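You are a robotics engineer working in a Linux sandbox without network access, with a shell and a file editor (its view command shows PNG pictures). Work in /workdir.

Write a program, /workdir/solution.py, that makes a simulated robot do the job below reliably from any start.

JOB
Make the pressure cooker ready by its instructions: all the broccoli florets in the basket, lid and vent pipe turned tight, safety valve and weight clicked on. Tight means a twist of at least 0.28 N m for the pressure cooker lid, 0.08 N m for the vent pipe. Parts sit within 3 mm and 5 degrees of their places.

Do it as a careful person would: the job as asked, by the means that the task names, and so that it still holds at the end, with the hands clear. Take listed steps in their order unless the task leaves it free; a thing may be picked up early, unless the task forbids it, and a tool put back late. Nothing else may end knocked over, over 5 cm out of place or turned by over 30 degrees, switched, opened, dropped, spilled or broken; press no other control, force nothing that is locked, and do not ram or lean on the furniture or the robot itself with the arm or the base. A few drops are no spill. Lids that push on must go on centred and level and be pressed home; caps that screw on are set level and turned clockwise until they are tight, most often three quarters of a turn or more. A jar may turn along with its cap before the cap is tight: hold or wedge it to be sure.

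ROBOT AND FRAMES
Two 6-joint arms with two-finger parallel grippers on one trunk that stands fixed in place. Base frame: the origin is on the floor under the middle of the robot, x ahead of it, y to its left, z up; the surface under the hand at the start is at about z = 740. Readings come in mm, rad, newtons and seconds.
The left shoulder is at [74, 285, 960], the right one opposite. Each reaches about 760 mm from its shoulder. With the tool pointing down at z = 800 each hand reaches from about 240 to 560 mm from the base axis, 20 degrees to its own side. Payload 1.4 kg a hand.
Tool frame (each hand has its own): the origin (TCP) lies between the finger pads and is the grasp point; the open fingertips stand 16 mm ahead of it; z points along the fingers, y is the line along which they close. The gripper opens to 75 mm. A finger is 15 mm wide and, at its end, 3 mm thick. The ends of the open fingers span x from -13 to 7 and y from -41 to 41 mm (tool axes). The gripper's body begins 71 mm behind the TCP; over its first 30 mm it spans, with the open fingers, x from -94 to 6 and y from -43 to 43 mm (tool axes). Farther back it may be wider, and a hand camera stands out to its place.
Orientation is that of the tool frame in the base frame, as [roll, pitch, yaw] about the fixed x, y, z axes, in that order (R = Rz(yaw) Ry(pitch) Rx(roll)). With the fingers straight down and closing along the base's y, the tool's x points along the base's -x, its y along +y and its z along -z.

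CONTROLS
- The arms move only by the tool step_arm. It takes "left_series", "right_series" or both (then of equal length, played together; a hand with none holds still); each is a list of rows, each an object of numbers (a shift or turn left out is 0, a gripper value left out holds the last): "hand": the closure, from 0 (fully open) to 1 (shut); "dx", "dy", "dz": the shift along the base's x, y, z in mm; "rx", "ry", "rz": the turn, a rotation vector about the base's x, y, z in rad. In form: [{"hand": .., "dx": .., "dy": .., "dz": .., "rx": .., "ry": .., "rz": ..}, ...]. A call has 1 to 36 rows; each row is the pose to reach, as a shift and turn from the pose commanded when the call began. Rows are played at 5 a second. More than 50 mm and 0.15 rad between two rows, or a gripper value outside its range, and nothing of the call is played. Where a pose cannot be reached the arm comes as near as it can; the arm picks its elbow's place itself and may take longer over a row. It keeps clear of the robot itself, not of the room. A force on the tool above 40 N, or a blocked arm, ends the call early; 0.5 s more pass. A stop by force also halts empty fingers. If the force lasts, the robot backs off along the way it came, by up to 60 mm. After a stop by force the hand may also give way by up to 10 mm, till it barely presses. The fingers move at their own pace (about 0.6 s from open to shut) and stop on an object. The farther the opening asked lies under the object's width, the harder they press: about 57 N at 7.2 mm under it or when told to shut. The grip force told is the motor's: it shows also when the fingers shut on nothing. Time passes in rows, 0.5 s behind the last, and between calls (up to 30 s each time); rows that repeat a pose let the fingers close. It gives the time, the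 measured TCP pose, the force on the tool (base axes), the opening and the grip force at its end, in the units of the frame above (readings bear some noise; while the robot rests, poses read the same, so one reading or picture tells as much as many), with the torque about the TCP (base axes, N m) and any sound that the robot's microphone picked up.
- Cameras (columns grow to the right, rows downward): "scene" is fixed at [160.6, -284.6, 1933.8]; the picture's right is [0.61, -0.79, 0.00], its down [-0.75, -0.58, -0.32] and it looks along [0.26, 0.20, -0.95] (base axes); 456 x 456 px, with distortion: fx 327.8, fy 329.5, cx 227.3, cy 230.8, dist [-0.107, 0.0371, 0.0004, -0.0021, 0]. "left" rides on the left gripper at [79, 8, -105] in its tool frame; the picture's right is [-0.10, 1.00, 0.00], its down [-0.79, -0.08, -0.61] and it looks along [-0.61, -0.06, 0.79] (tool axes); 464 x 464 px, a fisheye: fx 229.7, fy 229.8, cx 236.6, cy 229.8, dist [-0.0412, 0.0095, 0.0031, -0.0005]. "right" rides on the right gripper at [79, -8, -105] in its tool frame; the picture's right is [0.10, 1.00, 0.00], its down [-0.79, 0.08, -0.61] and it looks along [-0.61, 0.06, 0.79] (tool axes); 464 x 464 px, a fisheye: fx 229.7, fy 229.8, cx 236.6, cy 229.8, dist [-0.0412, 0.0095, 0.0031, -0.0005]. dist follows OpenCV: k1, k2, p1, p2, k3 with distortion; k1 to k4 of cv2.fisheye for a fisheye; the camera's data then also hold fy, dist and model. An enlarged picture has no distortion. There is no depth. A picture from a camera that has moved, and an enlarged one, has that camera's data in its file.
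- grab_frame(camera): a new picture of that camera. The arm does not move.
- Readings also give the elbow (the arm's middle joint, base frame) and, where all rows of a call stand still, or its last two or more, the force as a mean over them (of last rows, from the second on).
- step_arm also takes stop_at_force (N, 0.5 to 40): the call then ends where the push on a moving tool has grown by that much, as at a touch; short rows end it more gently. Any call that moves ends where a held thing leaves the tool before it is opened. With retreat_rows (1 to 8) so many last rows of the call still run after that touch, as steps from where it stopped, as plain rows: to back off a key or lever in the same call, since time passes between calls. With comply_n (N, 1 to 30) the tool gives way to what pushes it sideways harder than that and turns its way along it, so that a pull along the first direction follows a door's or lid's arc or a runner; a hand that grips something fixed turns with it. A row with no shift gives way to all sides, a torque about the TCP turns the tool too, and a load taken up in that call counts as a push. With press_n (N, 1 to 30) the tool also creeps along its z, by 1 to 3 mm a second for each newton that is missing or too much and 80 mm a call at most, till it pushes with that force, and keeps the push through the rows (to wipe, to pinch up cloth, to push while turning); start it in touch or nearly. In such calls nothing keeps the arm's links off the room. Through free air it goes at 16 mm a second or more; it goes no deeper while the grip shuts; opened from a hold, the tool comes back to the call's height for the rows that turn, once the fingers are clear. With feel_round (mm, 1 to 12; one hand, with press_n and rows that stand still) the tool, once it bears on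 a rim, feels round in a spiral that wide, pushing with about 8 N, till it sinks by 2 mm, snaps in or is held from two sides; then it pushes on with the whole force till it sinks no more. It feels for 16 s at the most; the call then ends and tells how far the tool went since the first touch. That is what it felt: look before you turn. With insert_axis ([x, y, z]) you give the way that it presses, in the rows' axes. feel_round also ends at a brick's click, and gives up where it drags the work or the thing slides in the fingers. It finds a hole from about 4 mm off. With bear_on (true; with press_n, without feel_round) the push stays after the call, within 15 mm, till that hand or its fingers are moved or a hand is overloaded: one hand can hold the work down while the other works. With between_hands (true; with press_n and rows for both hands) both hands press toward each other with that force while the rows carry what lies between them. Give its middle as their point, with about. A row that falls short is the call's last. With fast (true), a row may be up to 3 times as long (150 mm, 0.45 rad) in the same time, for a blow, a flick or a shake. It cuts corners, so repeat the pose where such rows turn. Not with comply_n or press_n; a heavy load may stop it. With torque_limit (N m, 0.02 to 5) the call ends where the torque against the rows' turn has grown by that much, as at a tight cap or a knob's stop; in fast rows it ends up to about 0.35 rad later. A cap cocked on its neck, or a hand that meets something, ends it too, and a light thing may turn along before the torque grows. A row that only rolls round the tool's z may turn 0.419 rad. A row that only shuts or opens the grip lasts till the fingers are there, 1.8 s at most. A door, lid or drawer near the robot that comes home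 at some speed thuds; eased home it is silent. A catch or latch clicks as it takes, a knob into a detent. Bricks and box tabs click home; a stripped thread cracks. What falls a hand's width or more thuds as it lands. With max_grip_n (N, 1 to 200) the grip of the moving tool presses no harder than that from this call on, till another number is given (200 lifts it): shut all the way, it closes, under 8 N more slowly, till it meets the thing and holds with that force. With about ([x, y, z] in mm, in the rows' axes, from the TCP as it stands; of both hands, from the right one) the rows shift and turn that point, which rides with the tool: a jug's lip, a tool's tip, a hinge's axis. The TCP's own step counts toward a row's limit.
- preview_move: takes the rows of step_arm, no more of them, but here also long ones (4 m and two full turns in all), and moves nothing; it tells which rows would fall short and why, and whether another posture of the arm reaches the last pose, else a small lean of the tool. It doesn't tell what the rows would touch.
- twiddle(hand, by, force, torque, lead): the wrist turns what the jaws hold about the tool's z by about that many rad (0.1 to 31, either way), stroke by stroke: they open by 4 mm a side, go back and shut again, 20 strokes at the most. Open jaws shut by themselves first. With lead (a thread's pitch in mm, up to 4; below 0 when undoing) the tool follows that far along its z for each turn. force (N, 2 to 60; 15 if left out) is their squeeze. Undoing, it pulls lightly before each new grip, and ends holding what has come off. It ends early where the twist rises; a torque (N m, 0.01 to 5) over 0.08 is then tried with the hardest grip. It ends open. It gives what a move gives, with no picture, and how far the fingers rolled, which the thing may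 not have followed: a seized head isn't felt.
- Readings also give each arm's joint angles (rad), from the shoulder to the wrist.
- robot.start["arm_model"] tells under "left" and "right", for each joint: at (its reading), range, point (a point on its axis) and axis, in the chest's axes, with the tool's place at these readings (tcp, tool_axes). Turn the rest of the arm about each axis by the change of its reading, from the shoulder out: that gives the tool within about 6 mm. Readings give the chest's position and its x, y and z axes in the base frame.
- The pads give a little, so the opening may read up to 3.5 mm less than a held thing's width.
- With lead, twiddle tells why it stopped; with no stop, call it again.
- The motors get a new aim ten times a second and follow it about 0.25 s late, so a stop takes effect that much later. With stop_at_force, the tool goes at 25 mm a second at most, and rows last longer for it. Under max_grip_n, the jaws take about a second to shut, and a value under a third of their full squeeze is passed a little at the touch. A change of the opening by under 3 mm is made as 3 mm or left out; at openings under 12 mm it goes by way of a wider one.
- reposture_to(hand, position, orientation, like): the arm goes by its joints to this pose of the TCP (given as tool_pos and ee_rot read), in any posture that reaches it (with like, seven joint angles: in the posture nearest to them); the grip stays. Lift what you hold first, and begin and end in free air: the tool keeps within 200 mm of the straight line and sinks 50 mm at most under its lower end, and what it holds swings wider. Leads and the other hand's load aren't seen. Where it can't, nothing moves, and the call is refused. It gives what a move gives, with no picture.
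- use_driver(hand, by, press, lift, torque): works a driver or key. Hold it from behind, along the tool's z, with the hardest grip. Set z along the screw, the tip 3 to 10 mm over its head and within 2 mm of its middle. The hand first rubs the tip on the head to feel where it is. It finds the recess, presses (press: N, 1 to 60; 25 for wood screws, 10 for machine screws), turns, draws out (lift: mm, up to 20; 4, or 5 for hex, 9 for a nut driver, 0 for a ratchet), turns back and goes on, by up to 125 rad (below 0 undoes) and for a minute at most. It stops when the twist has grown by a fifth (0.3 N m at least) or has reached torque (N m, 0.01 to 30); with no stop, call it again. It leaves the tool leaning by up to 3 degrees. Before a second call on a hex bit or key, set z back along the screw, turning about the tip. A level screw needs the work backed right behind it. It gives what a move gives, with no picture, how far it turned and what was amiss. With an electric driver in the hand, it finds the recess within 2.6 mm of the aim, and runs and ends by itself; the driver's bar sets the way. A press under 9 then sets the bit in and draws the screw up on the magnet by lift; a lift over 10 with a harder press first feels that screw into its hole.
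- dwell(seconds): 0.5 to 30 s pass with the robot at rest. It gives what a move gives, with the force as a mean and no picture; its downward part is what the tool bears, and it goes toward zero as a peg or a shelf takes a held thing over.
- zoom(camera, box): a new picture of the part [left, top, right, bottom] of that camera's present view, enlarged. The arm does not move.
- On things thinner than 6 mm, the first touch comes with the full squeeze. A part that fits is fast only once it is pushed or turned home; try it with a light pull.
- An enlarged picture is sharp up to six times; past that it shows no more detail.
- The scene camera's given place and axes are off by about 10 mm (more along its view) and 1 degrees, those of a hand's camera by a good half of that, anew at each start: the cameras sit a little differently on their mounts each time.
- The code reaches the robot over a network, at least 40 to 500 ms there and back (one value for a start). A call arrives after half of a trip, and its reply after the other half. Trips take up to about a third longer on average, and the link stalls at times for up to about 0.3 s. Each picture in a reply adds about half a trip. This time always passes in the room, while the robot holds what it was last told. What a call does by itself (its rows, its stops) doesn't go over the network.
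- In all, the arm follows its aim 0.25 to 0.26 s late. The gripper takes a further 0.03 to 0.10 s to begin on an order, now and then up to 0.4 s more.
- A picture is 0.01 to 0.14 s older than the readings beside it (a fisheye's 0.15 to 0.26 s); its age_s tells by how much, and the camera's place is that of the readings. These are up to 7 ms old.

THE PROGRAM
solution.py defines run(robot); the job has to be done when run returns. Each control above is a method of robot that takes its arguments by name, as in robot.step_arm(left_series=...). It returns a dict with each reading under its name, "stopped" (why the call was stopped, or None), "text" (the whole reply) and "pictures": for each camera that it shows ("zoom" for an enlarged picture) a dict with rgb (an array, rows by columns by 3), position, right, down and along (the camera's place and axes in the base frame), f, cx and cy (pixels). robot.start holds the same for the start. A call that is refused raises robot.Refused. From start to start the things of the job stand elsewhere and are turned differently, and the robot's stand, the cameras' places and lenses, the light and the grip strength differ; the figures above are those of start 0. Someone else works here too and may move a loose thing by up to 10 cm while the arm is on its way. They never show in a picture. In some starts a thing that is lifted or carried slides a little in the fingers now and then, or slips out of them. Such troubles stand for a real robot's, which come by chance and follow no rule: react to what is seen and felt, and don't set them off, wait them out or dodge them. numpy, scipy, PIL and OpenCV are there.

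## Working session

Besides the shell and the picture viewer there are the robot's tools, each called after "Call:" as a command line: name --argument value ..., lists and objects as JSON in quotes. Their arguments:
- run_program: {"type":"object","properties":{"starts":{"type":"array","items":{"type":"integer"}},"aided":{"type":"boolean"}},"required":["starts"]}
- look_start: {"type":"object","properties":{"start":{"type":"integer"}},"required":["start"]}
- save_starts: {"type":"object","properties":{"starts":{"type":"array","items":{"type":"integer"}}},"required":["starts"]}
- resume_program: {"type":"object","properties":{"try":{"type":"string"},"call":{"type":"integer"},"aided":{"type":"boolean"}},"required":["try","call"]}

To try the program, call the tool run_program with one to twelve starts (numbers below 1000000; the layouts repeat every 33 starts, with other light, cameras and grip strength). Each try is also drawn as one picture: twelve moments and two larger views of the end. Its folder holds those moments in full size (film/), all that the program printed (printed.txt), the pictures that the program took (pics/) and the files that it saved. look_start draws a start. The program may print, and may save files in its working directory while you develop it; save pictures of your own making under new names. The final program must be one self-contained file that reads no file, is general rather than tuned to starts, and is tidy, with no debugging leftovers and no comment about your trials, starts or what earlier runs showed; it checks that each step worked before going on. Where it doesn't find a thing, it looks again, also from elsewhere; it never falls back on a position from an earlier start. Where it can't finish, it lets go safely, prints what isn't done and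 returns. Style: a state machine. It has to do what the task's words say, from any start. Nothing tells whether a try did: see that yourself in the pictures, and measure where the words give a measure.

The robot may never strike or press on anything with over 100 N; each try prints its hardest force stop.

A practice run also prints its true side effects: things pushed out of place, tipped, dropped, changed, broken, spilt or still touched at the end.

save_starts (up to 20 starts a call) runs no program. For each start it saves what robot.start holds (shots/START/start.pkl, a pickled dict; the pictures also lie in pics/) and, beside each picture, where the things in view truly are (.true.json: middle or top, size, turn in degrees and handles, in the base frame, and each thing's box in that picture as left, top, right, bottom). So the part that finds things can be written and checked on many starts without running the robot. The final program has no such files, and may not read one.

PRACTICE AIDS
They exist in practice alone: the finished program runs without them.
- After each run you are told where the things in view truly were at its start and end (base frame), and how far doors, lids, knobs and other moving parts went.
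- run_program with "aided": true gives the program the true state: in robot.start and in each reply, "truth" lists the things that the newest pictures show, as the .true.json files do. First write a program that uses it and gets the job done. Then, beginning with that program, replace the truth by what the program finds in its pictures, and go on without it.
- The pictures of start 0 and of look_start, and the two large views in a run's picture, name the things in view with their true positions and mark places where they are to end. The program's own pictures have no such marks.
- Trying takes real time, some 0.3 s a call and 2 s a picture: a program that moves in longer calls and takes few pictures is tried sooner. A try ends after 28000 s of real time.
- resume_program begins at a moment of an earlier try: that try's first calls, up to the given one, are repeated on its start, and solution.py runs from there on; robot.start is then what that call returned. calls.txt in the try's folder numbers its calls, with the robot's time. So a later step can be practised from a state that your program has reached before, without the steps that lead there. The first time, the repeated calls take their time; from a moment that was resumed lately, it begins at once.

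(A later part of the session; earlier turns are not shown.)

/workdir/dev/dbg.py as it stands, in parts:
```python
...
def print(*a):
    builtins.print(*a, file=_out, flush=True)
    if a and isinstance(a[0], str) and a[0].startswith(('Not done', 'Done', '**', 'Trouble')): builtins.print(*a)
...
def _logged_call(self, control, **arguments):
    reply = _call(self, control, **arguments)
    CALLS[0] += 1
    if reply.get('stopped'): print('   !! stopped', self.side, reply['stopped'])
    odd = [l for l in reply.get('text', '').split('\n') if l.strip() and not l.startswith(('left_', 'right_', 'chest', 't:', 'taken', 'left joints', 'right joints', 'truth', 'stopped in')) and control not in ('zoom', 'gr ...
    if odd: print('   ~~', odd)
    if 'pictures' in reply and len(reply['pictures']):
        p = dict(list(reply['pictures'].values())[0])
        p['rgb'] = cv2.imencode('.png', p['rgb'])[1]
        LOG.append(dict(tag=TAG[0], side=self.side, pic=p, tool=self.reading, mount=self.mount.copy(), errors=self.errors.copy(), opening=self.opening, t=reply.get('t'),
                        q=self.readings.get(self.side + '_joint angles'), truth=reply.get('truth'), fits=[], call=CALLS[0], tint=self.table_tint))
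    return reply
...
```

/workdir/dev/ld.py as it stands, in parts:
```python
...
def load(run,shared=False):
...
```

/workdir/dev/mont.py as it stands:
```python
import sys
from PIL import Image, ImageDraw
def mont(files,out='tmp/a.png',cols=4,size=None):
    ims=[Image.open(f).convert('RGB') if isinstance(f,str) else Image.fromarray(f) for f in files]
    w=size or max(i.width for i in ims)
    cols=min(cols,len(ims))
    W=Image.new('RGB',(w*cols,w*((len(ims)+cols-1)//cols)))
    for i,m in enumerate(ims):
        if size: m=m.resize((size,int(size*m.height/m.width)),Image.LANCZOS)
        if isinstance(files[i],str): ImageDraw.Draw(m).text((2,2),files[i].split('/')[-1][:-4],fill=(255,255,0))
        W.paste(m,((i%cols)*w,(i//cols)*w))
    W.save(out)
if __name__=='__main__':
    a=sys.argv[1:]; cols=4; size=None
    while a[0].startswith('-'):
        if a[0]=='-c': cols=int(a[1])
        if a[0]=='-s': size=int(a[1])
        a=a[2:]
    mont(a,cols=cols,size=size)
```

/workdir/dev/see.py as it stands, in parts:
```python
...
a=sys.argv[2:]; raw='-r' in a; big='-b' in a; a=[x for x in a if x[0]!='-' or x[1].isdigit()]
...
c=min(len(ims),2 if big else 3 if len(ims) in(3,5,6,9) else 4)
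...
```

```bash
cd /workdir && grep -n -A32 '== put_basket' runs/017_start2/debug.txt | cut -c1-220 | head -50; grep -n -A22 '== put_basket' runs/017_start8/debug.txt | cut -c1-220 | head -30
```

```text
41:== put_basket call 127 cpu 14
42-   plan basket: left cost 1.8 lean 0 roll 102 spot None
43-   #39 basket s0.61 v0.93 at [408.7 -79.  739.2] tilt [ 0.  -0.1] d [ 1.  -5.4 -0.8] true [404.0, -78.0, 777.0] y-93 t0 err [ 4.7 -1.  -0.8]
44-   #40 basket s0.65 v0.87 at [409.6 -77.9 741.1] tilt [0.1 0. ] d [1.  0.  1.3] true [404.0, -78.0, 777.0] y-93 t0 err [5.6 0.1 1.1]
45-   shut 16.7 force 57.0 moved [ 0.1 -0.5  0.8] F [0.6 0.1 1.8]
46-   #41 basket s0.66 v0.85 at [409.  -77.4 767.2] tilt [0.2 0. ] d [ 1.3  0.6 -1.4] true [404.0, -78.0, 803.0] y-92 t0 err [5.1 0.6 1.2]
47-   #42 basket s0.53 v0.84 at [417.4 388.6 870.2] tilt [-0.1  0.1] d [-0.2  0.1  0.1] true [415.0, 387.0, 907.0] y-136 t0 err [2.3 1.6 0.2]
48-   #42 pot s0.66 v0.33 at [415.8 389.6 741.5] tilt [-0.2 -0.3] d [-1.4  0.4  0.5] true [415.0, 388.0, 797.0] y-160 t0 err [0.6 1.3 1.5]
49-   #43 basket s0.53 v0.84 at [415.1 389.4 863.3] tilt [-0.2 -0.5] d [-0.1 -0.1  0.1] true [412.0, 388.0, 901.0] y-136 t1 err [ 2.9  1.1 -0.7]
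50-   #43 pot s0.69 v0.32 at [416.  389.5 741.7] tilt [-0.1 -0.4] d [ 0.2 -0.2  0.3] true [415.0, 388.0, 797.0] y-160 t0 err [0.8 1.1 1.7]
51-   #44 pot s0.69 v1.00 at [416.9 390.1 741.4] tilt [-0.4 -0.3] d [ 1.   0.6 -0.3] true [415.0, 388.0, 797.0] y-160 t0 err [1.5 1.8 1.4]
52-Trouble: the basket is not in the pot.
53-== recover call 152 cpu 15
54-   #45 pot s0.68 v1.00 at [417.4 389.9 741.1] tilt [-0.6 -0.2] d [ 0.4 -0.2 -0.3] true [415.0, 388.0, 797.0] y-160 t0 err [1.8 1.7 1.1]
55:== put_basket call 154 cpu 15
56-   #46 basket s0.37 v1.00 at [416.  391.9 716.3] tilt [ 0.2 -0.7] d [ 13.    1.9 -23.7] true [414.0, 388.0, 808.0] y-136 t0 err [  2.1   3.5 -54.7]
57-   #46 basket s0.54 v0.40 at [690.2 389.4 754.8] tilt [-0.7 -2.5] d [-3.8 -0.6 14.8] true [414.0, 388.0, 808.0] y-136 t0 err [275.8  -0.2 -16.3]
58-   #47 basket s0.43 v1.00 at [415.8 388.5 779.2] tilt [-0.5  0.1] d [12.8 -1.5 39.2] true [414.0, 388.0, 808.0] y-136 t0 err [1.5 0.5 8.2]
59-   #47 basket s0.47 v0.45 at [694.7 386.7 747.7] tilt [ 0.7 -1.2] d [-5.3 -0.3  7.7] true [414.0, 388.0, 808.0] y-136 t0 err [281.1  -2.1 -23.3]
60-   #48 basket s0.58 v1.00 at [ 586.6 -150.4  764.5] tilt [-3.8  4.7] d [-17.4  26.6  24.5] true [414.0, 388.0, 808.0] y-136 t0 err [ 170.1 -535.4   -6.7]
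61-   #48 basket s0.52 v1.00 at [722.2 368.1 740.6] tilt [-0.2 -0.4] d [-1.8 -0.9  0.6] true [414.0, 388.0, 808.0] y-136 t0 err [308.  -20.2 -30.4]
62-   #49 basket s0.71 v1.00 at [ 571.8 -145.   781.2] tilt [-1.9  2.9] d [-38.2  26.   41.2] true [414.0, 388.0, 808.0] y-136 t0 err [ 156.6 -531.1   10.1]
63-   #49 basket s0.48 v1.00 at [707.4 356.3 753.8] tilt [ 1.9 -2. ] d [ 7.4  8.3 13.8] true [414.0, 388.0, 808.0] y-136 t0 err [294.7 -33.  -17.2]
64-   #49 basket s0.48 v1.00 at [733.  372.9 736.4] tilt [-0.6 -0.9] d [ 6.   3.9 -3.6] true [414.0, 388.0, 808.0] y-136 t0 err [318.6 -15.7 -34.6]
65-   #50 basket s0.62 v1.00 at [ 600.7 -142.7  759.7] tilt [-3.4  4.6] d [-12.3  25.3  19.7] true [414.0, 388.0, 808.0] y-136 t0 err [ 184.5 -527.7  -11.5]
66-   #50 basket s0.54 v1.00 at [724.5 374.9 744. ] tilt [ 0.  -1.7] d [-5.5 -0.1  4. ] true [414.0, 388.0, 808.0] y-136 t0 err [310.5 -14.1 -27. ]
67-   #50 basket s0.55 v1.00 at [704.9 372.3 756.7] tilt [ 1.9 -1.6] d [ 7.9  0.3 16.7] true [414.0, 388.0, 808.0] y-136 t0 err [292.1 -16.7 -14.4]
68-   #51 basket s0.39 v1.00 at [421.4 389.8 768.7] tilt [2.6 0.5] d [-17.6  -0.2  28.7] true [414.0, 388.0, 808.0] y-136 t0 err [ 9.   2.1 -2.4]
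69-   #51 basket s0.55 v0.85 at [730.  381.8 735.8] tilt [0.2 0.4] d [ 6.  -2.2 -4.2] true [414.0, 388.0, 808.0] y-136 t0 err [316.1  -5.9 -35.2]
70-   #51 basket s0.52 v0.85 at [711.3 384.9 748.4] tilt [ 1.2 -0.1] d [17.3  3.9  8.4] true [414.0, 388.0, 808.0] y-136 t0 err [298.1  -3.2 -22.6]
71-   #52 basket s0.26 v1.00 at [426.1 371.  747.7] tilt [-0.4 -1.3] d [-3.9 -4.   7.7] true [414.0, 388.0, 808.0] y-136 t0 err [ 11.8 -17.8 -23.3]
72-   #52 basket s0.58 v0.53 at [692.  406.9 750.1] tilt [-3.5 -1.3] d [-8.   7.9 10.1] true [414.0, 388.0, 808.0] y-136 t0 err [275.7  18.  -21. ]
73-   plan basket: left cost 6.8 lean 49 roll 17 spot None
74-   #53 basket s0.14 v1.00 at [706.  417.2 757.6] tilt [-4.  -1.7] d [14.  10.3  7.4] true [414.0, 388.0, 808.0] y-136 t0 err [289.5  28.1 -13.5]
75-   #54 basket s0.43 v1.00 at [742.  381.9 734.9] tilt [-0.2 -1.8] d [ 9.   3.9 -5.1] true [414.0, 388.0, 808.0] y-136 t0 err [327.9  -7.2 -36.2]
76-   #55 basket s0.46 v1.00 at [745.7 380.9 734.2] tilt [-0.1 -0.6] d [ 6.7  2.9 -5.8] true [414.0, 388.0, 808.0] y-136 t0 err [331.7  -7.5 -36.8]
77-   #56 basket s0.60 v1.00 at [ 585.3 -151.2  764.9] tilt [-3.8  5.1] d [-15.7  16.8  24.9] true [414.0, 388.0, 808.0] y-136 t0 err [ 168.8 -536.    -6.3]
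78-   #56 basket s0.51 v1.00 at [719.9 367.3 741.5] tilt [ 0.  -0.7] d [-1.1  1.3  1.5] true [414.0, 388.0, 808.0] y-136 t0 err [305.9 -21.1 -29.5]
79-   #56 basket s0.51 v1.00 at [706.8 365.2 750.4] tilt [ 1.1 -1.5] d [15.8  2.2 10.4] true [414.0, 388.0, 808.0] y-136 t0 err [293.5 -23.8 -20.6]
80-   #57 basket s0.70 v1.00 at [ 571.5 -145.4  781.9] tilt [-1.9  3.1] d [-38.5  25.6  41.9] true [414.0, 388.0, 808.0] y-136 t0 err [ 156.3 -531.4   10.8]
81-   #58 basket s0.60 v1.00 at [ 598.5 -139.9  761.2] tilt [-3.5  4.5] d [-11.5  25.1  21.2] true [414.0, 388.0, 808.0] y-136 t0 err [ 182.2 -525.   -10. ]
82-   #58 basket s0.53 v1.00 at [722.2 375.6 745.1] tilt [-0.  -1.8] d [-4.8  0.6  5.1] true [414.0, 388.0, 808.0] y-136 t0 err [308.2 -13.6 -25.9]
83-   #58 basket s0.54 v1.00 at [707.  373.3 754.9] tilt [ 1.4 -1.6] d [10.   1.3 14.9] true [414.0, 388.0, 808.0] y-136 t0 err [293.9 -15.7 -16.2]
84-   #59 basket s0.39 v1.00 at [422.7 388.5 768.3] tilt [1.9 0.7] d [-16.3   1.5  28.3] true [414.0, 388.0, 808.0] y-136 t0 err [10.   1.  -2.7]
85-   #59 basket s0.56 v0.86 at [729.4 380.6 737.3] tilt [0.1 0.6] d [ 5.4 -0.4 -2.7] true [414.0, 388.0, 808.0] y-136 t0 err [315.4  -7.  -33.7]
86-   #59 basket s0.53 v0.85 at [710.8 384.5 750.8] tilt [ 0.7 -1. ] d [16.8  3.5 10.8] true [414.0, 388.0, 808.0] y-136 t0 err [297.3  -4.1 -20.2]
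87-   #60 basket s0.30 v1.00 at [430.3 383.7 750.4] tilt [-0.1  0.7] d [ 0.3  8.7 10.4] true [414.0, 388.0, 808.0] y-136 t0 err [ 16.2  -3.9 -20.6]
--
240:== put_basket call 329 cpu 31
241-   plan basket: left cost 6.8 lean 49 roll 17 spot None
39:== put_basket call 129 cpu 16
40-   plan basket: left cost 5.4 lean 38 roll 3 spot None
41-   #42 basket s0.55 v1.00 at [ 429.4 -200.9  742.5] tilt [0.1 1.1] d [ 0.5 -8.3  2.5] true [431.0, -194.0, 777.0] y-88 t0 err [-1.5 -6.1  2.5]
42-   #43 basket s0.54 v0.97 at [ 429.6 -197.8  741.3] tilt [0.3 0.9] d [-1.   0.2  0.6] true [431.0, -194.0, 777.0] y-88 t0 err [-1.2 -3.2  1.3]
43-   shut 16.8 force 54.8 moved [ 0.8  0.5 -0.2] F [-0.9  1.   0.3]
44-   #44 basket s0.60 v0.93 at [ 428.1 -193.   766.3] tilt [ 0.7 -0.2] d [-0.1  0.6  0.4] true [428.0, -191.0, 802.0] y-88 t1 err [ 0.5 -2.1  1.3]
45-   #45 basket s0.48 v0.93 at [423.8 202.7 870.7] tilt [-0.1  0.7] d [ 0.1 -0.3  0. ] true [419.0, 204.0, 907.0] y-51 t1 err [ 4.7 -0.9  0.7]
46-   #45 pot s0.61 v0.38 at [427.9 203.1 741.4] tilt [-0.1  0.3] d [1.4 0.1 1. ] true [425.0, 204.0, 797.0] y-18 t0 err [ 2.8 -0.5  1.4]
47-   #46 basket s0.48 v0.93 at [427.3 203.2 863.2] tilt [0.1 0.5] d [-0.1  0.1 -0.1] true [423.0, 203.0, 900.0] y-51 t0 err [4.4 0.6 0.2]
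48-   #46 pot s0.65 v0.39 at [428.6 204.8 741.7] tilt [-0.4 -0. ] d [0.7 1.7 0.2] true [425.0, 204.0, 797.0] y-18 t0 err [3.2 0.8 1.6]
49-   #47 basket s0.46 v0.93 at [428.  204.6 863.2] tilt [-0.4  0. ] d [ 0.1 -0.1  0.1] true [423.0, 206.0, 899.0] y-51 t1 err [ 4.8 -1.3  1.2]
50-   #47 pot s0.65 v0.39 at [428.9 203.8 742.5] tilt [-0.4 -0.1] d [ 0.3 -1.   0.9] true [425.0, 204.0, 797.0] y-18 t0 err [ 3.5 -0.3  2.5]
51-   #48 pot s0.62 v0.94 at [426.2 205.6 741. ] tilt [-0.3 -0.2] d [-2.7  1.8 -1.6] true [425.0, 204.0, 797.0] y-18 t0 err [0.9 1.3 1. ]
52-Trouble: the basket is not in the pot.
53-== recover call 155 cpu 16
54-   #49 pot s0.60 v0.94 at [426.4 205.8 741.3] tilt [-0.2 -0.3] d [0.2 0.2 0.3] true [425.0, 204.0, 797.0] y-18 t0 err [1.2 1.4 1.3]
55:== put_basket call 157 cpu 16
56-   #50 basket s0.42 v1.00 at [426.  204.4 779. ] tilt [ 0.3 -0.6] d [-1.   0.4 39. ] true [424.0, 204.0, 808.0] y-51 t0 err [2.2 0.  8. ]
57-   #51 basket s0.29 v1.00 at [419.6 195.9 739.3] tilt [-0.1 -0. ] d [ 7.6  3.9 -0.7] true [424.0, 204.0, 808.0] y-51 t0 err [ -4.4  -8.1 -31.7]
58-   #52 basket s0.52 v1.00 at [626.9 330.6 739.7] tilt [ 0.6 -1. ] d [-1.1  0.6 -0.3] true [424.0, 204.0, 808.0] y-51 t0 err [203.3 125.9 -31.3]
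59-   #53 basket s0.28 v1.00 at [450.4 206.  739.5] tilt [-0.2 -1.2] d [ 5.4 -7.  -0.5] true [424.0, 204.0, 808.0] y-51 t0 err [ 26.3   1.2 -31.5]
60-   #54 basket s0.55 v1.00 at [636.5 334.3 736.8] tilt [ 0.5 -0.3] d [ 2.5  1.3 -3.2] true [424.0, 204.0, 808.0] y-51 t0 err [212.8 130.1 -34.2]
61-   #54 basket s0.60 v1.00 at [ 515.4 -303.9  758.1] tilt [-2.5  5.6] d [-1.6 20.1 18.1] true [424.0, 204.0, 808.0] y-51 t0 err [  89.8 -504.3  -13.1]
62-   #55 basket s0.56 v0.92 at [633.4 340.4 738.5] tilt [0.6 0.6] d [ 2.4 -1.6 -1.5] true [424.0, 204.0, 808.0] y-51 t0 err [209.8 136.8 -32.5]
63-   #56 basket s0.33 v0.68 at [590.6 365.9 748.1] tilt [ 1.4 -0.6] d [-10.4   5.9   8.1] true [424.0, 204.0, 808.0] y-51 t0 err [167.5 161.5 -22.9]
64-   #56 basket s0.46 v0.58 at [443.6 173.1 741.1] tilt [ 0.5 -0. ] d [1.6 2.1 1.1] true [424.0, 204.0, 808.0] y-51 t0 err [ 19.9 -30.9 -29.9]
65-   #57 basket s0.67 v0.98 at [ 480.5 -343.7  785.3] tilt [-1.2  2.1] d [-36.5  16.3  45.3] true [424.0, 204.0, 808.0] y-51 t0 err [  55.8 -546.3   14.3]
66-   #58 basket s0.53 v0.95 at [ 507.9 -342.6  767.4] tilt [-3.2  4.6] d [-15.1  11.4  27.4] true [424.0, 204.0, 808.0] y-51 t0 err [  81.9 -543.6   -3.8]
67-   #59 basket s0.60 v1.00 at [ 498.  -351.7  779. ] tilt [-1.7  1.2] d [-25.   11.3  39. ] true [424.0, 204.0, 808.0] y-51 t0 err [  72.8 -555.     8. ]
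68-   #60 basket s0.58 v0.93 at [ 488.  -367.7  782.7] tilt [-1.4  0.9] d [-29.    1.3  42.7] true [424.0, 204.0, 808.0] y-51 t0 err [  63.2 -571.2   11.7]
```

```bash
cd /workdir && cat dev/see.py dev/ld.py && python3 - <<'E'
import pickle,numpy as np,cv2
ims=[]
for r,i in (('017_start2',44),('017_start8',48),('017_start11',None),('017_start0',None)):
    L=pickle.load(open(f'runs/{r}/log.pkl','rb'))
    if i is None:
        i=[k for k,l in enumerate(L) if l['tag']=='put_basket'][-1]
    l=L[i]; print(r,i,[(f['name'],round(f['score'],2),f['frame'][:3,3].round(1)) for f in l['fits']],[(t['name'],t['centre']) for t in l['truth'] if 'basket' in t['name'] or 'pot' in t['name']])
    im=cv2.imdecode(l['pic']['rgb'],1)[:,:,::-1]
    u=l['fits'][0]['pixels']; c=u.mean(0).astype(int)
    x0,y0=max(c[0]-120,0),max(c[1]-120,0)
    ims.append(cv2.resize(np.ascontiguousarray(im[y0:y0+240,x0:x0+240]),(600,600),interpolation=cv2.INTER_CUBIC))
cv2.imwrite('tmp/a.png',np.vstack([np.hstack(ims[:2]),np.hstack(ims[2:])]))
E
```

```text
import sys,pickle,glob,cv2,numpy as np
run=sorted(glob.glob('/workdir/runs/%s*'%sys.argv[1]))[-1]; L=pickle.load(open(run+'/log.pkl','rb')); ims=[]
a=sys.argv[2:]; raw='-r' in a; big='-b' in a; a=[x for x in a if x[0]!='-' or x[1].isdigit()]
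idx=[]
for x in a: idx+=list(range(*map(int,x.split(':')))) if ':' in x else [int(x)]
S=2 if big else 1
for i in idx:
    e=L[i]; im=cv2.imdecode(e['pic']['rgb'],1); im=cv2.resize(im,None,fx=S,fy=S,interpolation=cv2.INTER_CUBIC); im=(255*(im/255.)**.7).astype(np.uint8)
    best={}
    for f in e['fits']:
        if f['name'] not in best or f['score']>best[f['name']]['score']: best[f['name']]=f
    for f,c in zip([] if raw else best.values(),[(0,255,0),(255,0,255),(0,255,255),(255,255,0)]):
        for p in f['pixels']: cv2.circle(im,tuple(int(round(k)) for k in (p+.5)*S-.5),S-1,c,-1)
    cv2.putText(im,'%d %s'%(i,' '.join('%s %.2f'%(f['name'],f['score']) for f in best.values())),(4,14),0,.45,(255,255,0),1); ims.append(im)
c=min(len(ims),2 if big else 3 if len(ims) in(3,5,6,9) else 4)
while len(ims)%c: ims.append(0*ims[0])
cv2.imwrite('/workdir/tmp/a.png',np.vstack([np.hstack(ims[i:i+c]) for i in range(0,len(ims),c)])[...,::-1])
import sys, pickle, glob; sys.path.insert(0,'/workdir'); sys.path.insert(0,'/workdir/dev')
import numpy as np, cv2
np.set_printoptions(precision=2, suppress=True, linewidth=200)
for f in sorted(glob.glob('/workdir/dev/src/*.py')): exec(compile(open(f).read(),f,'exec'))
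from mont import mont
class FakeArm(Arm):
    reading=None; opening=None
    def __init__(self,side,mount,errors=None):
        self.side=side; self.reach=Reach([60,300 if side=='left' else -300,960]); self.mount=mount; self.errors=np.zeros(14) if errors is None else errors
def load(run,shared=False):
    L=pickle.load(open('/workdir/runs/%s/log.pkl'%run,'rb')); arms={}
    for e in L:
        if 'pic' not in e: continue
        e['pic']['rgb']=cv2.imdecode(e['pic']['rgb'],1); e['run']=run
        a=arms.setdefault(e['side'],FakeArm(e['side'],e['mount'])) if shared else FakeArm(e['side'],e['mount'],e.get('errors'))
        a.reading=e['tool']; a.opening=e['opening']; e['arm']=a
        e['v']=View(e['pic'],a)
    return L
def truths(L):
    T={}
    for e in L:
        for t in e['truth'] or []: T[(t['name'].split()[-1] if 'board' not in t['name'] else t['name'].split()[1],tuple(t['centre']))]=t
    return T
def dots(im,v,X,col=(0,255,0),S=1):
    for u in v.project(X):
        if np.all(np.abs(u)<5000):
            u=np.round((u+.5)*S-.5).astype(int)
            if 0<=u[0]<im.shape[1] and 0<=u[1]<im.shape[0]: im[u[1],u[0]]=col
def bright(rgb,S=1):
    im=cv2.resize(rgb,None,fx=S,fy=S,interpolation=cv2.INTER_CUBIC) if S!=1 else rgb
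    return (255*(im/255.)**.7).astype(np.uint8)
017_start2 44 [('pot', np.float64(0.69), array([416.9, 390.1, 741.4])), ('basket', np.float64(0.36), array([414.6, 391.6, 772.2]))] [('pressure cooker pot', [415.0, 388.0, 797.0]), ('steamer basket', [414.0, 388.0, 808.0])]
017_start8 48 [('pot', np.float64(0.62), array([426.2, 205.6, 741. ])), ('basket', np.float64(0.31), array([425.7, 207.1, 772.9]))] [('pressure cooker pot', [425.0, 204.0, 797.0]), ('steamer basket', [424.0, 204.0, 808.0])]
017_start11 59 [('pot', np.float64(0.78), array([432.7, 300.5, 741.9])), ('basket', np.float64(0.43), array([433. , 301.6, 772.5]))] [('pressure cooker pot', [423.0, 302.0, 797.0]), ('steamer basket', [422.0, 303.0, 808.0])]
017_start0 53 [('pot', np.float64(0.75), array([414.7, 228.8, 741.1])), ('basket', np.float64(0.42), array([416.2, 228.5, 773.2]))] [('pressure cooker pot', [413.0, 227.0, 797.0]), ('steamer basket', [416.0, 230.0, 808.0])]
```

View /workdir/tmp/a.png

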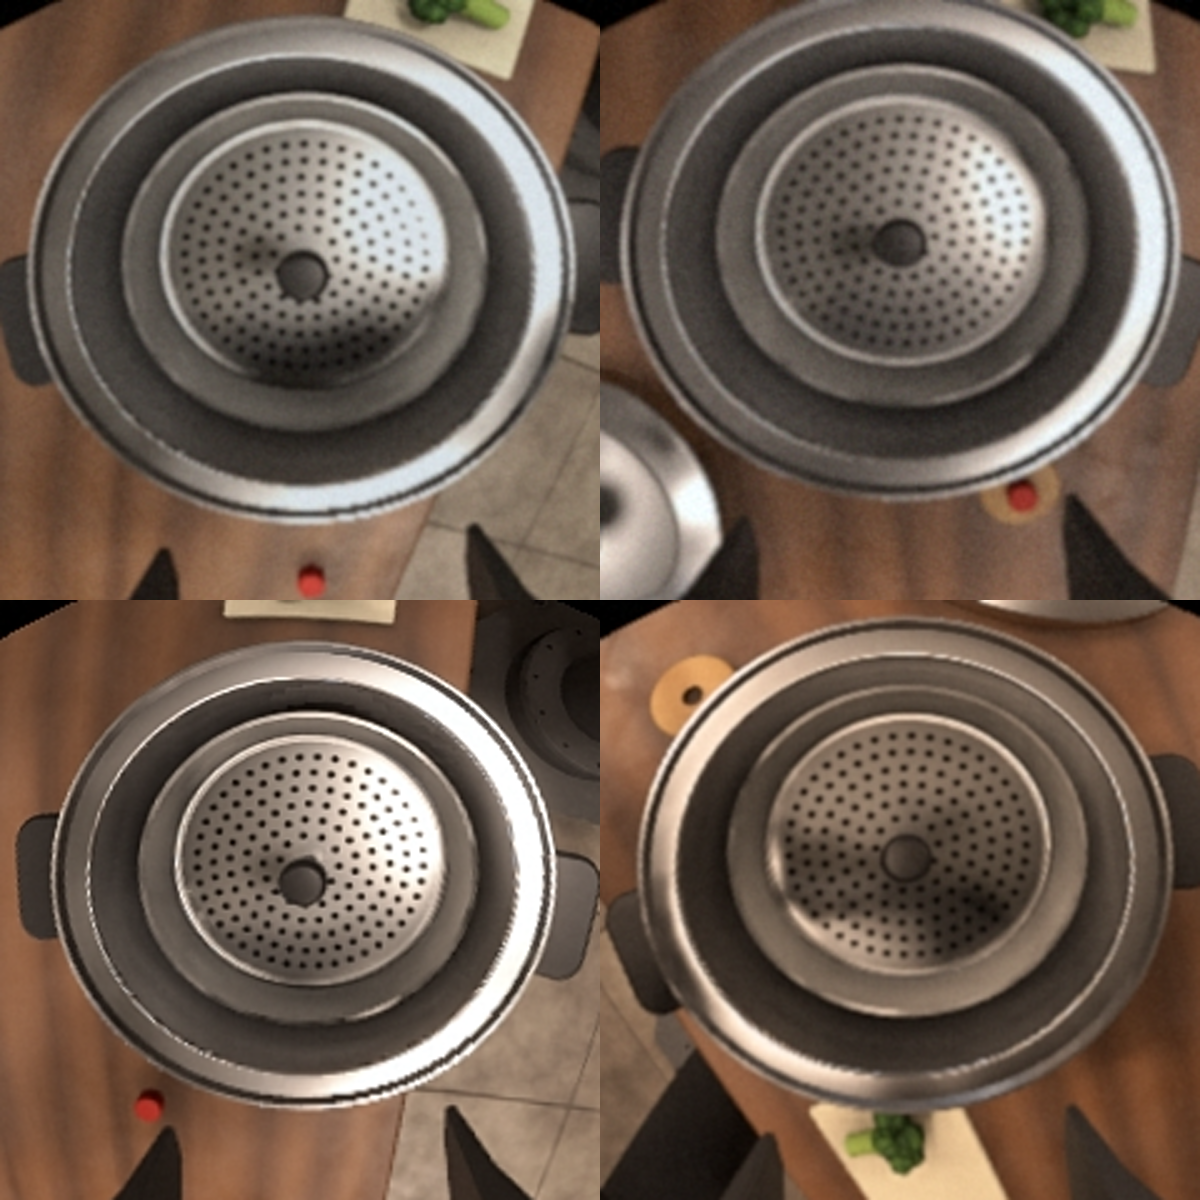

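```bash
cd /workdir && sed -i "s/if l.strip() and not l.startswith((/if l.strip() and not l.startswith(('stops so far', /" dev/dbg.py && grep -v 'stops so far' runs/017_start0/debug.txt > tmp/d0.txt; grep -n -A26 '== put_pipe call 366' tmp/d0.txt | cut -c1-200; grep -n -A75 'twisted 216.08' tmp/d0.txt | grep -v -e ' lid s0' | cut -c1-200 | head -70
```

```text
145:== put_pipe call 366 cpu 21
146-   #94 pipe s0.24 v1.00 at [ 307.4 -297.   740.8] tilt [-0.   0.2] d [2.  5.6 0.8] true [304.0, -307.0, 748.0] y-84 t90 err [ 3.4 10.1  8.8]
147-   #94 pipe s0.63 v1.00 at [ 302.8 -289.7  751.4] tilt [  6.5 -56.9] d [-2.6 -3.2  2.9] true [304.0, -307.0, 748.0] y-84 t90 err [0.6 1.4 3.4]
148-   #94 pipe s0.64 v1.00 at [ 302.5 -289.7  751.8] tilt [  6.8 -56.9] d [ 5.2 -1.   3.3] true [304.0, -307.0, 748.0] y-84 t90 err [0.4 1.4 3.7]
149-   plan vent pipe: right cost 16.5 lean 40 roll -44 spot (array([337.,  69., 748.]), '')
150-   #95 pipe s0.66 v1.00 at [ 303.3 -287.7  746.3] tilt [  5.6 -57. ] d [ 0.8  2.  -5.5] true [304.0, -307.0, 748.0] y-84 t90 err [ 0.9  3.4 -1.8]
151-   #96 pipe s0.67 v1.00 at [ 303.9 -288.6  747.3] tilt [  5.6 -57. ] d [ 0.6 -0.9  1. ] true [304.0, -307.0, 748.0] y-84 t90 err [ 1.4  2.5 -0.7]
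152-   !! stopped right stopped in row 3 (right hand): the force on the tool passed its limit at 41 N (the readings are from after the stop); the commanded pose is now the measured one
153-Trouble: the right arm was stopped: stopped in row 3 (right hand): the force on the tool passed its limit at 41 N (the readings are from after the stop); the commanded pose is now the measured one
154-== recover call 378 cpu 25
155-   #97 lid s0.61 v1.00 at [415.1 226.5 846. ] tilt [ 0.  -0.5] d [-0.6 -2.1 -0.4] true [411.0, 227.0, 874.0] y-178 t0 err [ 4.1 -0.7  1. ]
156-   lid [  0.    0.  104.4] 0.4593882033692791 -177.18336048133114
157-== put_pipe call 383 cpu 25
158-   plan vent pipe: right cost 18.8 lean 40 roll -45 spot (array([337.,  69., 748.]), '')
159-   #98 pipe s0.63 v1.00 at [ 303.4 -287.1  747.2] tilt [  6.2 -57. ] d [-0.5  1.5 -0.2] true [304.0, -307.0, 748.0] y-84 t90 err [ 1.1  4.  -0.9]
160-   #99 pipe s0.67 v1.00 at [ 303.8 -287.5  746.9] tilt [  5.8 -57. ] d [ 0.3 -0.4 -0.2] true [304.0, -307.0, 748.0] y-84 t90 err [ 1.4  3.6 -1.1]
161-   !! stopped right stopped in row 1 (right hand): the force on the tool passed its limit at 40 N (the readings are from after the stop); the commanded pose is now the measured one
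162-   shut 7.3 force 56.9 moved [ 2.  -0.1  5.9] F [ 1.3 -4.8 12.1]
163-   #100 pipe s0.67 v0.67 at [ 304.4 -283.4  770.5] tilt [  5.8 -57. ] d [-0.5  3.7 -8.3] true [305.0, -303.0, 770.0] y-27 t90 err [1.1 3.7 0.9]
164-   #101 pipe s0.57 v0.69 at [334.8  69.3 773.5] tilt [1.5 2.1] d [ 0.5  0.8 -0.3] true [331.0, 61.0, 788.0] y-130 t2 err [4.2 8.9 1.5]
165-   plan vent pipe: left cost 0.1 lean 0 roll -0 spot None
166-   #102 pipe s0.78 v1.00 at [335.1  58.2 746.1] tilt [ 0.9 -0.1] d [ -1.9 -10.8  -1.9] true [332.0, 60.0, 764.0] y-131 t0 err [ 3.4 -1.8 -1.9]
167-   #103 pipe s0.77 v1.00 at [333.9  58.5 748.3] tilt [ 0.6 -0.1] d [-1.2  0.2  2.2] true [332.0, 60.0, 764.0] y-131 t0 err [ 2.1 -1.6  0.3]
168-   shut 7.6 force 56.4 moved [ 0.3 -0.1  0.1] F [-0.1  0.8  0. ]
169-   #104 pipe s0.79 v0.60 at [333.4  58.8 776.4] tilt [ 1.  -0.4] d [-0.3 -0.1 -0.4] true [331.0, 60.0, 792.0] y-131 t0 err [ 2.7 -1.4  0.4]
170-   #105 lid s0.72 v0.71 at [414.2 226.6 846.8] tilt [1. 0.] d [-0.9  0.1  0.8] true [411.0, 227.0, 874.0] y-178 t0 err [ 3.7 -0.4  1.8]
171-   #106 pipe s0.65 v0.62 at [363.3 223.4 901.4] tilt [-0.8 -0.9] d [-1.1  0.8  2. ] true [361.0, 223.0, 915.0] y-107 t1 err [2.1 0.2 2.4]
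198:   twisted 216.08665606519995 230.0 648.2037947780632
199-   #119 pipe s0.67 v1.00 at [363.  226.9 871.8] tilt [0.2 0.1] d [-0.8  2.2 -2.8] true [359.0, 225.0, 889.0] y-42 t0 err [ 4.   2.  -1.2]
200-   #120 pipe s0.55 v1.00 at [363.3 224.9 875.3] tilt [0.1 0.2] d [ 0.3 -2.   3.5] true [359.0, 225.0, 889.0] y-42 t0 err [ 4.3 -0.   2.3]
201-   shut 7.3 force 57.4 moved [-0.1  0.4  0.1] F [-1.  -0.4  0.5]
202-   twisted 215.81535982874587 230.0 864.019154606809
203-   #121 pipe s0.60 v1.00 at [362.8 226.  872.3] tilt [0.2 0. ] d [-0.7  1.4 -1.1] true [359.0, 225.0, 888.0] y105 t0 err [3.9 1.  0.3]
204-   #122 pipe s0.55 v1.00 at [363.6 223.8 875.7] tilt [ 0.3 -0.2] d [ 0.8 -2.1  3.4] true [359.0, 225.0, 888.0] y105 t0 err [ 4.7 -1.2  3.7]
205-   shut 7.6 force 57.0 moved [-0.5  0.4 -0.4] F [-0.2  0.2  1.8]
206-   twisted 215.5923117163914 230.0 1079.6114663232004
207-   #123 pipe s0.69 v1.00 at [362.9 226.8 870.6] tilt [0.2 0. ] d [-0.8  2.4 -3.7] true [359.0, 225.0, 888.0] y-101 t0 err [ 3.9  1.8 -1.4]
208-   #124 pipe s0.58 v1.00 at [363.6 225.2 873.8] tilt [ 0.5 -0.4] d [ 0.8 -1.5  3.2] true [359.0, 225.0, 888.0] y-101 t0 err [4.8 0.1 1.8]
209-   shut 7.3 force 56.6 moved [-0.6 -1.  -0.7] F [-1.2 -0.1  0. ]
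210-   !! stopped left stopped in row 5 (left hand): the torque grew by the amount asked; the commanded pose is now the measured one
211-   twisted 11.752775338324223 230.0 1091.3642416615246
212-   again 13.657550042329216
213-   #125 pipe s0.32 v1.00 at [362.7 221.5 877.9] tilt [0.5 0.4] d [-0.1 -5.9 -4.6] true [359.0, 225.0, 887.0] y-107 t0 err [ 3.9 -3.4  6.9]
214-Trouble: the vent pipe is not where it was.
215-== recover call 509 cpu 31
217-   lid [  0.    0.  104.2] 0.5380068931299874 -177.11008249925
218-== put_pipe call 511 cpu 31
220-   #129 pipe s0.61 v1.00 at [363.1 224.2 873.9] tilt [ 0.3 -0.1] d [-1.1  0.1 -0.9] true [359.0, 225.0, 887.0] y-107 t0 err [ 4.2 -0.8  2.9]
221-   #129 pipe s0.62 v1.00 at [363.1 224.2 873.9] tilt [ 0.3 -0.1] d [-1.2  0.  -0.9] true [359.0, 225.0, 887.0] y-107 t0 err [ 4.2 -0.9  2.9]
222-   sits vent pipe [ 1.2 -0.1  1.6] 0.3394085990188063 0.62
223-   #130 pipe s0.69 v1.00 at [362.6 225.5 870.2] tilt [0.4 0.1] d [-0.5  1.4 -3.7] true [359.0, 225.0, 887.0] y-107 t0 err [ 3.7  0.5 -0.8]
224-   #131 pipe s0.59 v1.00 at [363.4 224.8 873.6] tilt [ 0.5 -0.2] d [ 0.8 -0.7  3.4] true [359.0, 225.0, 887.0] y-107 t0 err [ 4.5 -0.3  2.6]
225-   shut 7.6 force 57.2 moved [ 0.5  0.1 -0.3] F [-1.  -0.1  0.3]
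226-   !! stopped left stopped in row 6 (left hand): the torque grew by the amount asked; the commanded pose is now the measured one
227-   twisted 19.31293113373038 230.0 1124.3347228375842
228-   !! stopped left stopped in row 5 (left hand): the torque grew by the amount asked; the commanded pose is now the measured one
229-   again 0.8664332630860786
231-   lid [  0.    0.  104.2] 0.6027889065684873 -177.10983536021436
233-   #134 pipe s0.47 v1.00 at [363.7 225.1 872.4] tilt [-0.4  0.4] d [-0.7  0.6  0.4] true [359.0, 225.0, 887.0] y-110 t0 err [4.6 0.2 1.4]
234-   #134 pipe s0.56 v1.00 at [363.2 225.  872.4] tilt [0.4 0.4] d [-1.2  0.5  0.5] true [359.0, 225.0, 887.0] y-110 t0 err [4.4 0.1 1.4]
235-   sits vent pipe [ 1.1 -0.6  0.5] 0.568113637807507 0.56
236-== put_valve call 530 cpu 32
237-   plan safety valve: left cost 1.0 lean 0 roll -1 spot None
238-   #135 valve s0.80 v1.00 at [417.8 437.9 739. ] tilt [ 0.1 -0. ] d [-0.2 -0.1 -1. ] true [415.0, 436.0, 750.0] y80 t0 err [ 2.8  1.9 -1. ]
239-   #136 valve s0.78 v1.00 at [418.2 437.7 739.5] tilt [ 0.4 -0. ] d [ 0.3 -0.2  0.5] true [415.0, 436.0, 750.0] y80 t0 err [ 3.2  1.7 -0.5]
240-   shut 16.2 force 56.7 moved [-0.   0.1  0.1] F [0.3 0.5 0.2]
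241-   #137 valve s0.74 v0.56 at [419.2 437.5 766.5] tilt [-1.1 -0.8] d [ 1.   0.  -1.6] true [414.0, 435.0, 779.0] y80 t0 err [ 5.   2.4 -2.5]
243-   #139 valve s0.74 v0.56 at [469.3 230.1 899.7] tilt [-0.  -1.6] d [ 0.2  0.3 -0.3] true [465.0, 228.0, 912.0] y131 t1 err [ 4.3  1.8 -2.3]
244-   #139 socket s0.56 v0.67 at [466.4 229.6 880.7] tilt [-0.4 -0. ] d [-0.  -0.8 -0.1] 
245-   miss [-0.7 -3.  19.1] [-1.6  0.2] 0.56
246-   #140 valve s0.66 v0.56 at [466.2 229.  895.7] tilt [-0.2  0.1] d [-0.2 -0.6  0.8] true [462.0, 227.0, 907.0] y130 t2 err [ 4.1  2.  -1.3]
247-   #140 socket s0.46 v0.43 at [467.  230.6 880.7] tilt [-0.4 -0. ] d [0.6 1.  0. ] 
248-   miss [-1.2  1.3 15.1] [ 0.  -0.2] 0.46
249-   #141 valve s0.72 v0.56 at [466.9 230.7 895.7] tilt [-0.3  1. ] d [-0.2 -0.3  0.4] true [463.0, 229.0, 907.0] y131 t3 err [ 3.8  1.9 -1.3]
250-   #141 socket s0.51 v0.51 at [466.9 230.8 880.7] tilt [-0.4 -0. ] d [-0.1  0.1  0. ] 
251-   miss [-0.1 -0.1 15. ] [ 0.8 -0.5] 0.51
253-   #143 valve s0.73 v0.56 at [466.4 231.  877.5] tilt [-0.3 -0.2] d [-0.5 -1.   1.4] true [463.0, 230.0, 888.0] y131 t2 err [ 3.3  1.  -0.5]
254-   on lid [-0.2  0.7 -3.3] z 902.3 [466.4 232.6] F [-2.  -0.1 -0.1] T [ 0. 40. 10.] roll 76 open 17.0
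255-== put_valve call 557 cpu 32
257-   #145 valve s0.82 v1.00 at [466.3 228.9 872.9] tilt [-0. -0.] d [ 0.2 -1.  -1.9] true [464.0, 229.0, 884.0] y135 t0 err [ 2.3 -0.1 -1.1]
258-   #145 valve s0.81 v1.00 at [466.3 228.9 872.9] tilt [ 0.  -0.1] d [ 0.2 -1.  -1.9] true [464.0, 229.0, 884.0] y135 t0 err [ 2.3 -0.1 -1.1]
259-   #145 valve s0.82 v1.00 at [466.3 228.9 872.9] tilt [-0. -0.] d [ 0.2 -1.  -1.9] true [464.0, 229.0, 884.0] y135 t0 err [ 2.3 -0.1 -1.1]
260-   sits safety valve [-0.2  1.  -0.4] 0.032245428274619375 0.82
261-   pressed z 909.2 [466.1 228.7] F [ 1.   3.4 20.3] T [140. -50. -30.] roll 66 open 0.0
263-   #147 valve s0.81 v1.00 at [466.2 229.2 871.8] tilt [-0.4 -0.3] d [ 0.2 -0.7 -1.4] true [463.0, 229.0, 882.0] y135 t0 err [ 3.1  0.2 -0.2]
264-   #147 valve s0.81 v1.00 at [466.2 229.2 871.8] tilt [-0.3 -0.3] d [ 0.2 -0.7 -1.4] true [463.0, 229.0, 882.0] y135 t0 err [ 3.1  0.2 -0.2]
265-   #147 valve s0.81 v1.00 at [466.2 229.2 871.8] tilt [-0.3 -0.3] d [ 0.2 -0.7 -1.4] true [463.0, 229.0, 882.0] y135 t0 err [ 3.1  0.2 -0.2]
266-   sits safety valve [-0.2  0.8 -1.4] 0.43661455768704255 0.81
267-== put_weight call 569 cpu 33
268-   #148 weight s0.59 v1.00 at [ 405.8 -539.8  734.5] tilt [-0.1  0.1] d [ 0.7  0.8 -5.5] true [401.0, -542.0, 756.0] y-161 t0 err [ 4.8  2.2 -5. ]
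269-   #148 weight s0.59 v1.00 at [ 405.7 -539.9  734.8] tilt [-0.1  0.1] d [ 0.5  0.7 -5.2] true [401.0, -542.0, 756.0] y-161 t0 err [ 4.6  2.2 -4.7]
270-   plan weight: right cost 14.6 lean 0 roll 16 spot (array([337., -48., 748.]), '')
271-   #149 weight s0.62 v1.00 at [ 404.2 -542.6  736.8] tilt [-0.2  0.6] d [-1.7 -2.8  2.3] true [401.0, -542.0, 756.0] y-161 t0 err [ 3.1 -0.4 -2.7]
272-   #150 weight s0.45 v1.00 at [ 404.9 -543.1  737.7] tilt [-0.5  0.8] d [ 0.7 -0.6  1. ] true [401.0, -542.0, 756.0] y-161 t0 err [ 3.8 -0.9 -1.8]
273-   shut 28.6 force 56.7 moved [ 0.2  0.9 -0.1] F [ 2.4 -1.1  7.3]
```

```bash
cd /workdir && sed -n '/== slide_pot call 53/,/== put_trivet/p' runs/017_start11/debug.txt | cut -c1-170
```

```text
== slide_pot call 53 cpu 12
   #24 pot s0.66 v0.91 at [627.8  55.7 740. ] tilt [-0.1  0.9] d [ 9.6 -4.5  0. ] true [620.0, 60.0, 797.0] y-90 t0 err [ 7.7 -3.4 -0. ]
   #25 pot s0.64 v0.87 at [627.4  55.2 739.9] tilt [0.3 1.3] d [ 0.2 -0.4 -0.1] true [620.0, 60.0, 797.0] y-90 t0 err [ 7.7 -3.5 -0.1]
   shut 15.2 force 54.7 moved [2.3 0.  0.2] F [ 3.3 -3.1  0.8]
   #26 pot s0.69 v1.00 at [441.7 290.5 740.2] tilt [-1.8  3. ] d [ 1.5 -4.2  8.9] true [431.0, 295.0, 797.0] y-7 t0 err [ 8.9 -1.5  0.1]
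   #27 pot s0.68 v0.87 at [442.6 292.1 740.9] tilt [-0.6  1. ] d [0.9 1.6 0.7] true [431.0, 295.0, 797.0] y-7 t0 err [11.  -1.9  0.9]
   #28 pot s0.70 v0.84 at [441.5 293.4 741. ] tilt [-0.2  0.2] d [-1.   1.1  0.3] true [431.0, 295.0, 797.0] y-7 t0 err [10.3 -1.5  1. ]
   shut 15.6 force 54.9 moved [-2.7 -0.8  0.3] F [-1.3  0.1 -0.2]
   #29 pot s0.78 v1.00 at [446.  307.9 742. ] tilt [-2.5 -0.5] d [ 3.3  3.2 -0.2] true [433.0, 308.0, 797.0] y7 t0 err [10.5 -0.6  1.9]
   #30 pot s0.73 v0.90 at [442.3 306.9 739.5] tilt [-0.5 -0.4] d [-3.7 -1.  -2.5] true [433.0, 308.0, 797.0] y7 t0 err [ 8.8 -1.5 -0.5]
   #31 pot s0.73 v0.86 at [441.3 306.7 740.1] tilt [ 0.1 -0.5] d [-1.  -0.3  0.6] true [433.0, 308.0, 797.0] y7 t0 err [ 8.4 -1.8  0.1]
   shut 15.2 force 54.7 moved [0.2 1.7 0.6] F [ 0.   0.6 -0.6]
   #32 pot s0.70 v1.00 at [439.5 291.7 741. ] tilt [-2.3  0.4] d [ 0.1 -3.  -2. ] true [428.0, 293.0, 797.0] y-10 t0 err [ 9.2 -0.9  0.9]
   #33 pot s0.15 v0.88 at [434.1 267.3 744.6] tilt [-2.3  0.6] d [ -5.4 -24.5   3.6] true [467.0, 257.0, 797.0] y-10 t0 err [-35.3  10.9   4.6]
   #34 pot s0.74 v0.93 at [476.1 254.9 741.3] tilt [-0.2  0.1] d [ 7.1 -3.1  1.3] true [467.0, 257.0, 797.0] y-10 t0 err [ 9.  -2.   1.3]
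   #35 pot s0.74 v0.87 at [475.9 254.9 740.7] tilt [-0.  0.] d [-0.2 -0.  -0.6] true [467.0, 257.0, 797.0] y-10 t0 err [ 8.9 -2.   0.7]
   #36 pot s0.69 v0.84 at [476.9 255.8 741.1] tilt [-0.1 -0. ] d [1.  0.9 0.4] true [467.0, 257.0, 797.0] y-10 t0 err [ 9.8 -1.3  1.1]
   shut 15.2 force 54.7 moved [-0.7  0.2  1.5] F [0.  0.5 0.3]
   #37 pot s0.77 v1.00 at [450.7 306.4 741.9] tilt [-3.  -0.5] d [ 0.8  0.4 -3.2] true [437.0, 307.0, 797.0] y6 t0 err [10.7 -1.1  1.8]
   #38 pot s0.73 v0.89 at [448.1 306.3 738. ] tilt [-1.  -0.6] d [-2.7 -0.1 -3.9] true [437.0, 307.0, 797.0] y6 t0 err [10.  -1.2 -2. ]
   #39 pot s0.70 v0.87 at [447.4 308.9 737.9] tilt [-0.5 -0.7] d [-0.7  2.6 -0.2] true [437.0, 307.0, 797.0] y6 t0 err [ 9.9  1.2 -2.1]
   shut 15.2 force 55.0 moved [-0.7  0.5 -0.1] F [-3.   0.5  0.2]
   #40 pot s0.71 v1.00 at [441.5 296.  741.4] tilt [-2.6 -0.7] d [-2.2 -6.5 -0.4] true [430.0, 296.0, 797.0] y-2 t0 err [ 8.9 -0.8  1.3]
Trouble: the pot does not come to its place.
== recover call 128 cpu 14
== clear_way call 128 cpu 14
== slide_pot call 128 cpu 14
   #41 pot s0.72 v0.88 at [441.1 296.1 740.6] tilt [-0.8 -0.3] d [-0.4  0.1 -0.8] true [430.0, 296.0, 797.0] y-2 t0 err [10.3 -0.3  0.6]
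   #42 pot s0.71 v0.84 at [439.7 295.9 740.9] tilt [-0.1 -0.1] d [-1.2 -0.1  0.4] true [430.0, 296.0, 797.0] y-2 t0 err [ 9.7 -0.2  0.9]
   shut 15.6 force 54.2 moved [-1.  -0.7  0.7] F [ 2.  -0.3  0. ]
   #43 pot s0.78 v1.00 at [437.3 300.6 741.7] tilt [-1.5 -0.1] d [2.9 1.6 0.2] true [426.0, 302.0, 797.0] y9 t0 err [ 9.8 -1.5  1.7]
   #44 pot s0.74 v0.87 at [436.6 300.4 740.4] tilt [-0.2  0.1] d [-0.6 -0.3 -1.3] true [426.0, 302.0, 797.0] y9 t0 err [10.4 -1.6  0.4]
   #45 pot s0.72 v0.84 at [435.7 301.9 739.8] tilt [0.3 0.1] d [-0.8  1.6 -0.6] true [426.0, 302.0, 797.0] y9 t0 err [10.1  0.  -0.2]
   shut 15.2 force 54.9 moved [-0.1 -1.1  0.4] F [-2.1 -1.2 -0.6]
   #46 pot s0.78 v1.00 at [434.  300.3 742.4] tilt [-0.7  0.4] d [3.7 2.4 2.4] true [423.0, 302.0, 797.0] y0 t0 err [10.2 -1.3  2.4]
== put_trivet call 158 cpu 15
```

```bash
cd /workdir && sed -n '366,398p' runs/017_start0/calls.txt | cut -c1-260; sed -n '273,330p' tmp/d0.txt | cut -c1-170 | awk 'NR<14 || /Trouble|==/' ; python3 dev/see.py 017_start0 96 99 100 151 152 153
```

```text
366 621.9 s grab_frame
367 625.1 s step_arm
368 627.7 s step_arm
369 627.8 s zoom
370 635.4 s step_arm
371 635.5 s zoom
372 637.6 s step_arm
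373 638.8 s step_arm
374 640.0 s step_arm
375 640.1 s zoom
376 641.8 s step_arm
377 643.0 s step_arm
378 644.4 s step_arm
379 645.8 s step_arm
380 647.6 s step_arm
381 650.9 s step_arm
382 653.9 s step_arm
383 654.0 s grab_frame
384 660.1 s step_arm
385 663.4 s step_arm
386 663.5 s zoom
387 665.4 s step_arm
388 665.5 s zoom
389 667.2 s step_arm
390 668.4 s step_arm
391 669.7 s step_arm
392 670.5 s step_arm
393 671.9 s step_arm
394 673.5 s step_arm
395 673.6 s zoom
396 680.4 s step_arm
397 680.5 s zoom
398 682.0 s step_arm
   shut 28.6 force 56.7 moved [ 0.2  0.9 -0.1] F [ 2.4 -1.1  7.3]
   #151 weight s0.58 v0.74 at [ 401.5 -541.8  765.8] tilt [-1.1  0.7] d [-3.2  0.9  2.9] true [401.0, -542.0, 780.0] y-161 t0 err [0.2 0.4 2.3]
   #152 weight s0.45 v0.74 at [336.8 -48.3 773. ] tilt [0.3 0.4] d [-0.1 -0.1  0.1] true [336.0, -52.0, 789.0] y-109 t2 err [0.9 3.9 0.5]
   plan weight: left cost 1.6 lean 0 roll 1 spot None
   #153 weight s0.43 v1.00 at [338.5 -52.3 741.8] tilt [ 0.9 -0.3] d [ 1.5 -4.3 -6.2] true [334.0, -50.0, 764.0] y-108 t0 err [ 4.8 -2.4 -5.7]
   #154 weight s0.41 v1.00 at [336.9 -51.9 746. ] tilt [ 1.1 -0.5] d [-1.7  0.4  4.2] true [334.0, -50.0, 764.0] y-108 t0 err [ 3.2 -2.  -1.5]
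   shut 28.6 force 57.0 moved [0.2 0.1 0. ] F [-0.3 -0.9  2.1]
   #155 weight s0.41 v0.76 at [337.  -51.7 772.6] tilt [ 2.  -2.1] d [-0.9  0.8  0. ] true [334.0, -52.0, 790.0] y-108 t0 err [ 3.6 -0.3 -0.9]
   #156 lid s0.70 v0.61 at [415.  226.1 846.9] tilt [0.6 0. ] d [ 1.3 -1.   1.3] true [411.0, 227.0, 874.0] y-178 t0 err [ 4.4 -0.9  1.9]
   #157 weight s0.43 v0.75 at [359.8 222.2 923.2] tilt [1.5 0.2] d [-1.2 -0.   0.7] true [356.0, 223.0, 940.0] y-72 t3 err [ 4.2 -0.7 -0.3]
   #157 pipe s0.52 v0.61 at [362.5 224.8 873.4] tilt [0.6 0.1] d [-0.5  1.6  0.1] true [359.0, 225.0, 887.0] y-110 t0 err [ 3.7 -0.1  2.4]
   miss [-2.   3.7 17.8] [-0.  -0.9] 0.52
   #158 weight s0.39 v0.68 at [363.2 225.7 921.7] tilt [ 1.4 -0. ] d [-0.3  0.1 -0.1] true [359.0, 225.0, 939.0] y-74 t4 err [ 4.7  0.7 -0.8]
== put_weight call 613 cpu 37
Trouble: the weight cannot be made out.
== recover call 677 cpu 40
== put_weight call 679 cpu 40
Trouble: the weight cannot be made out.
== recover call 777 cpu 45
== put_weight call 779 cpu 45
Trouble: the weight cannot be made out.
== recover call 855 cpu 49
== put_weight call 857 cpu 49
```

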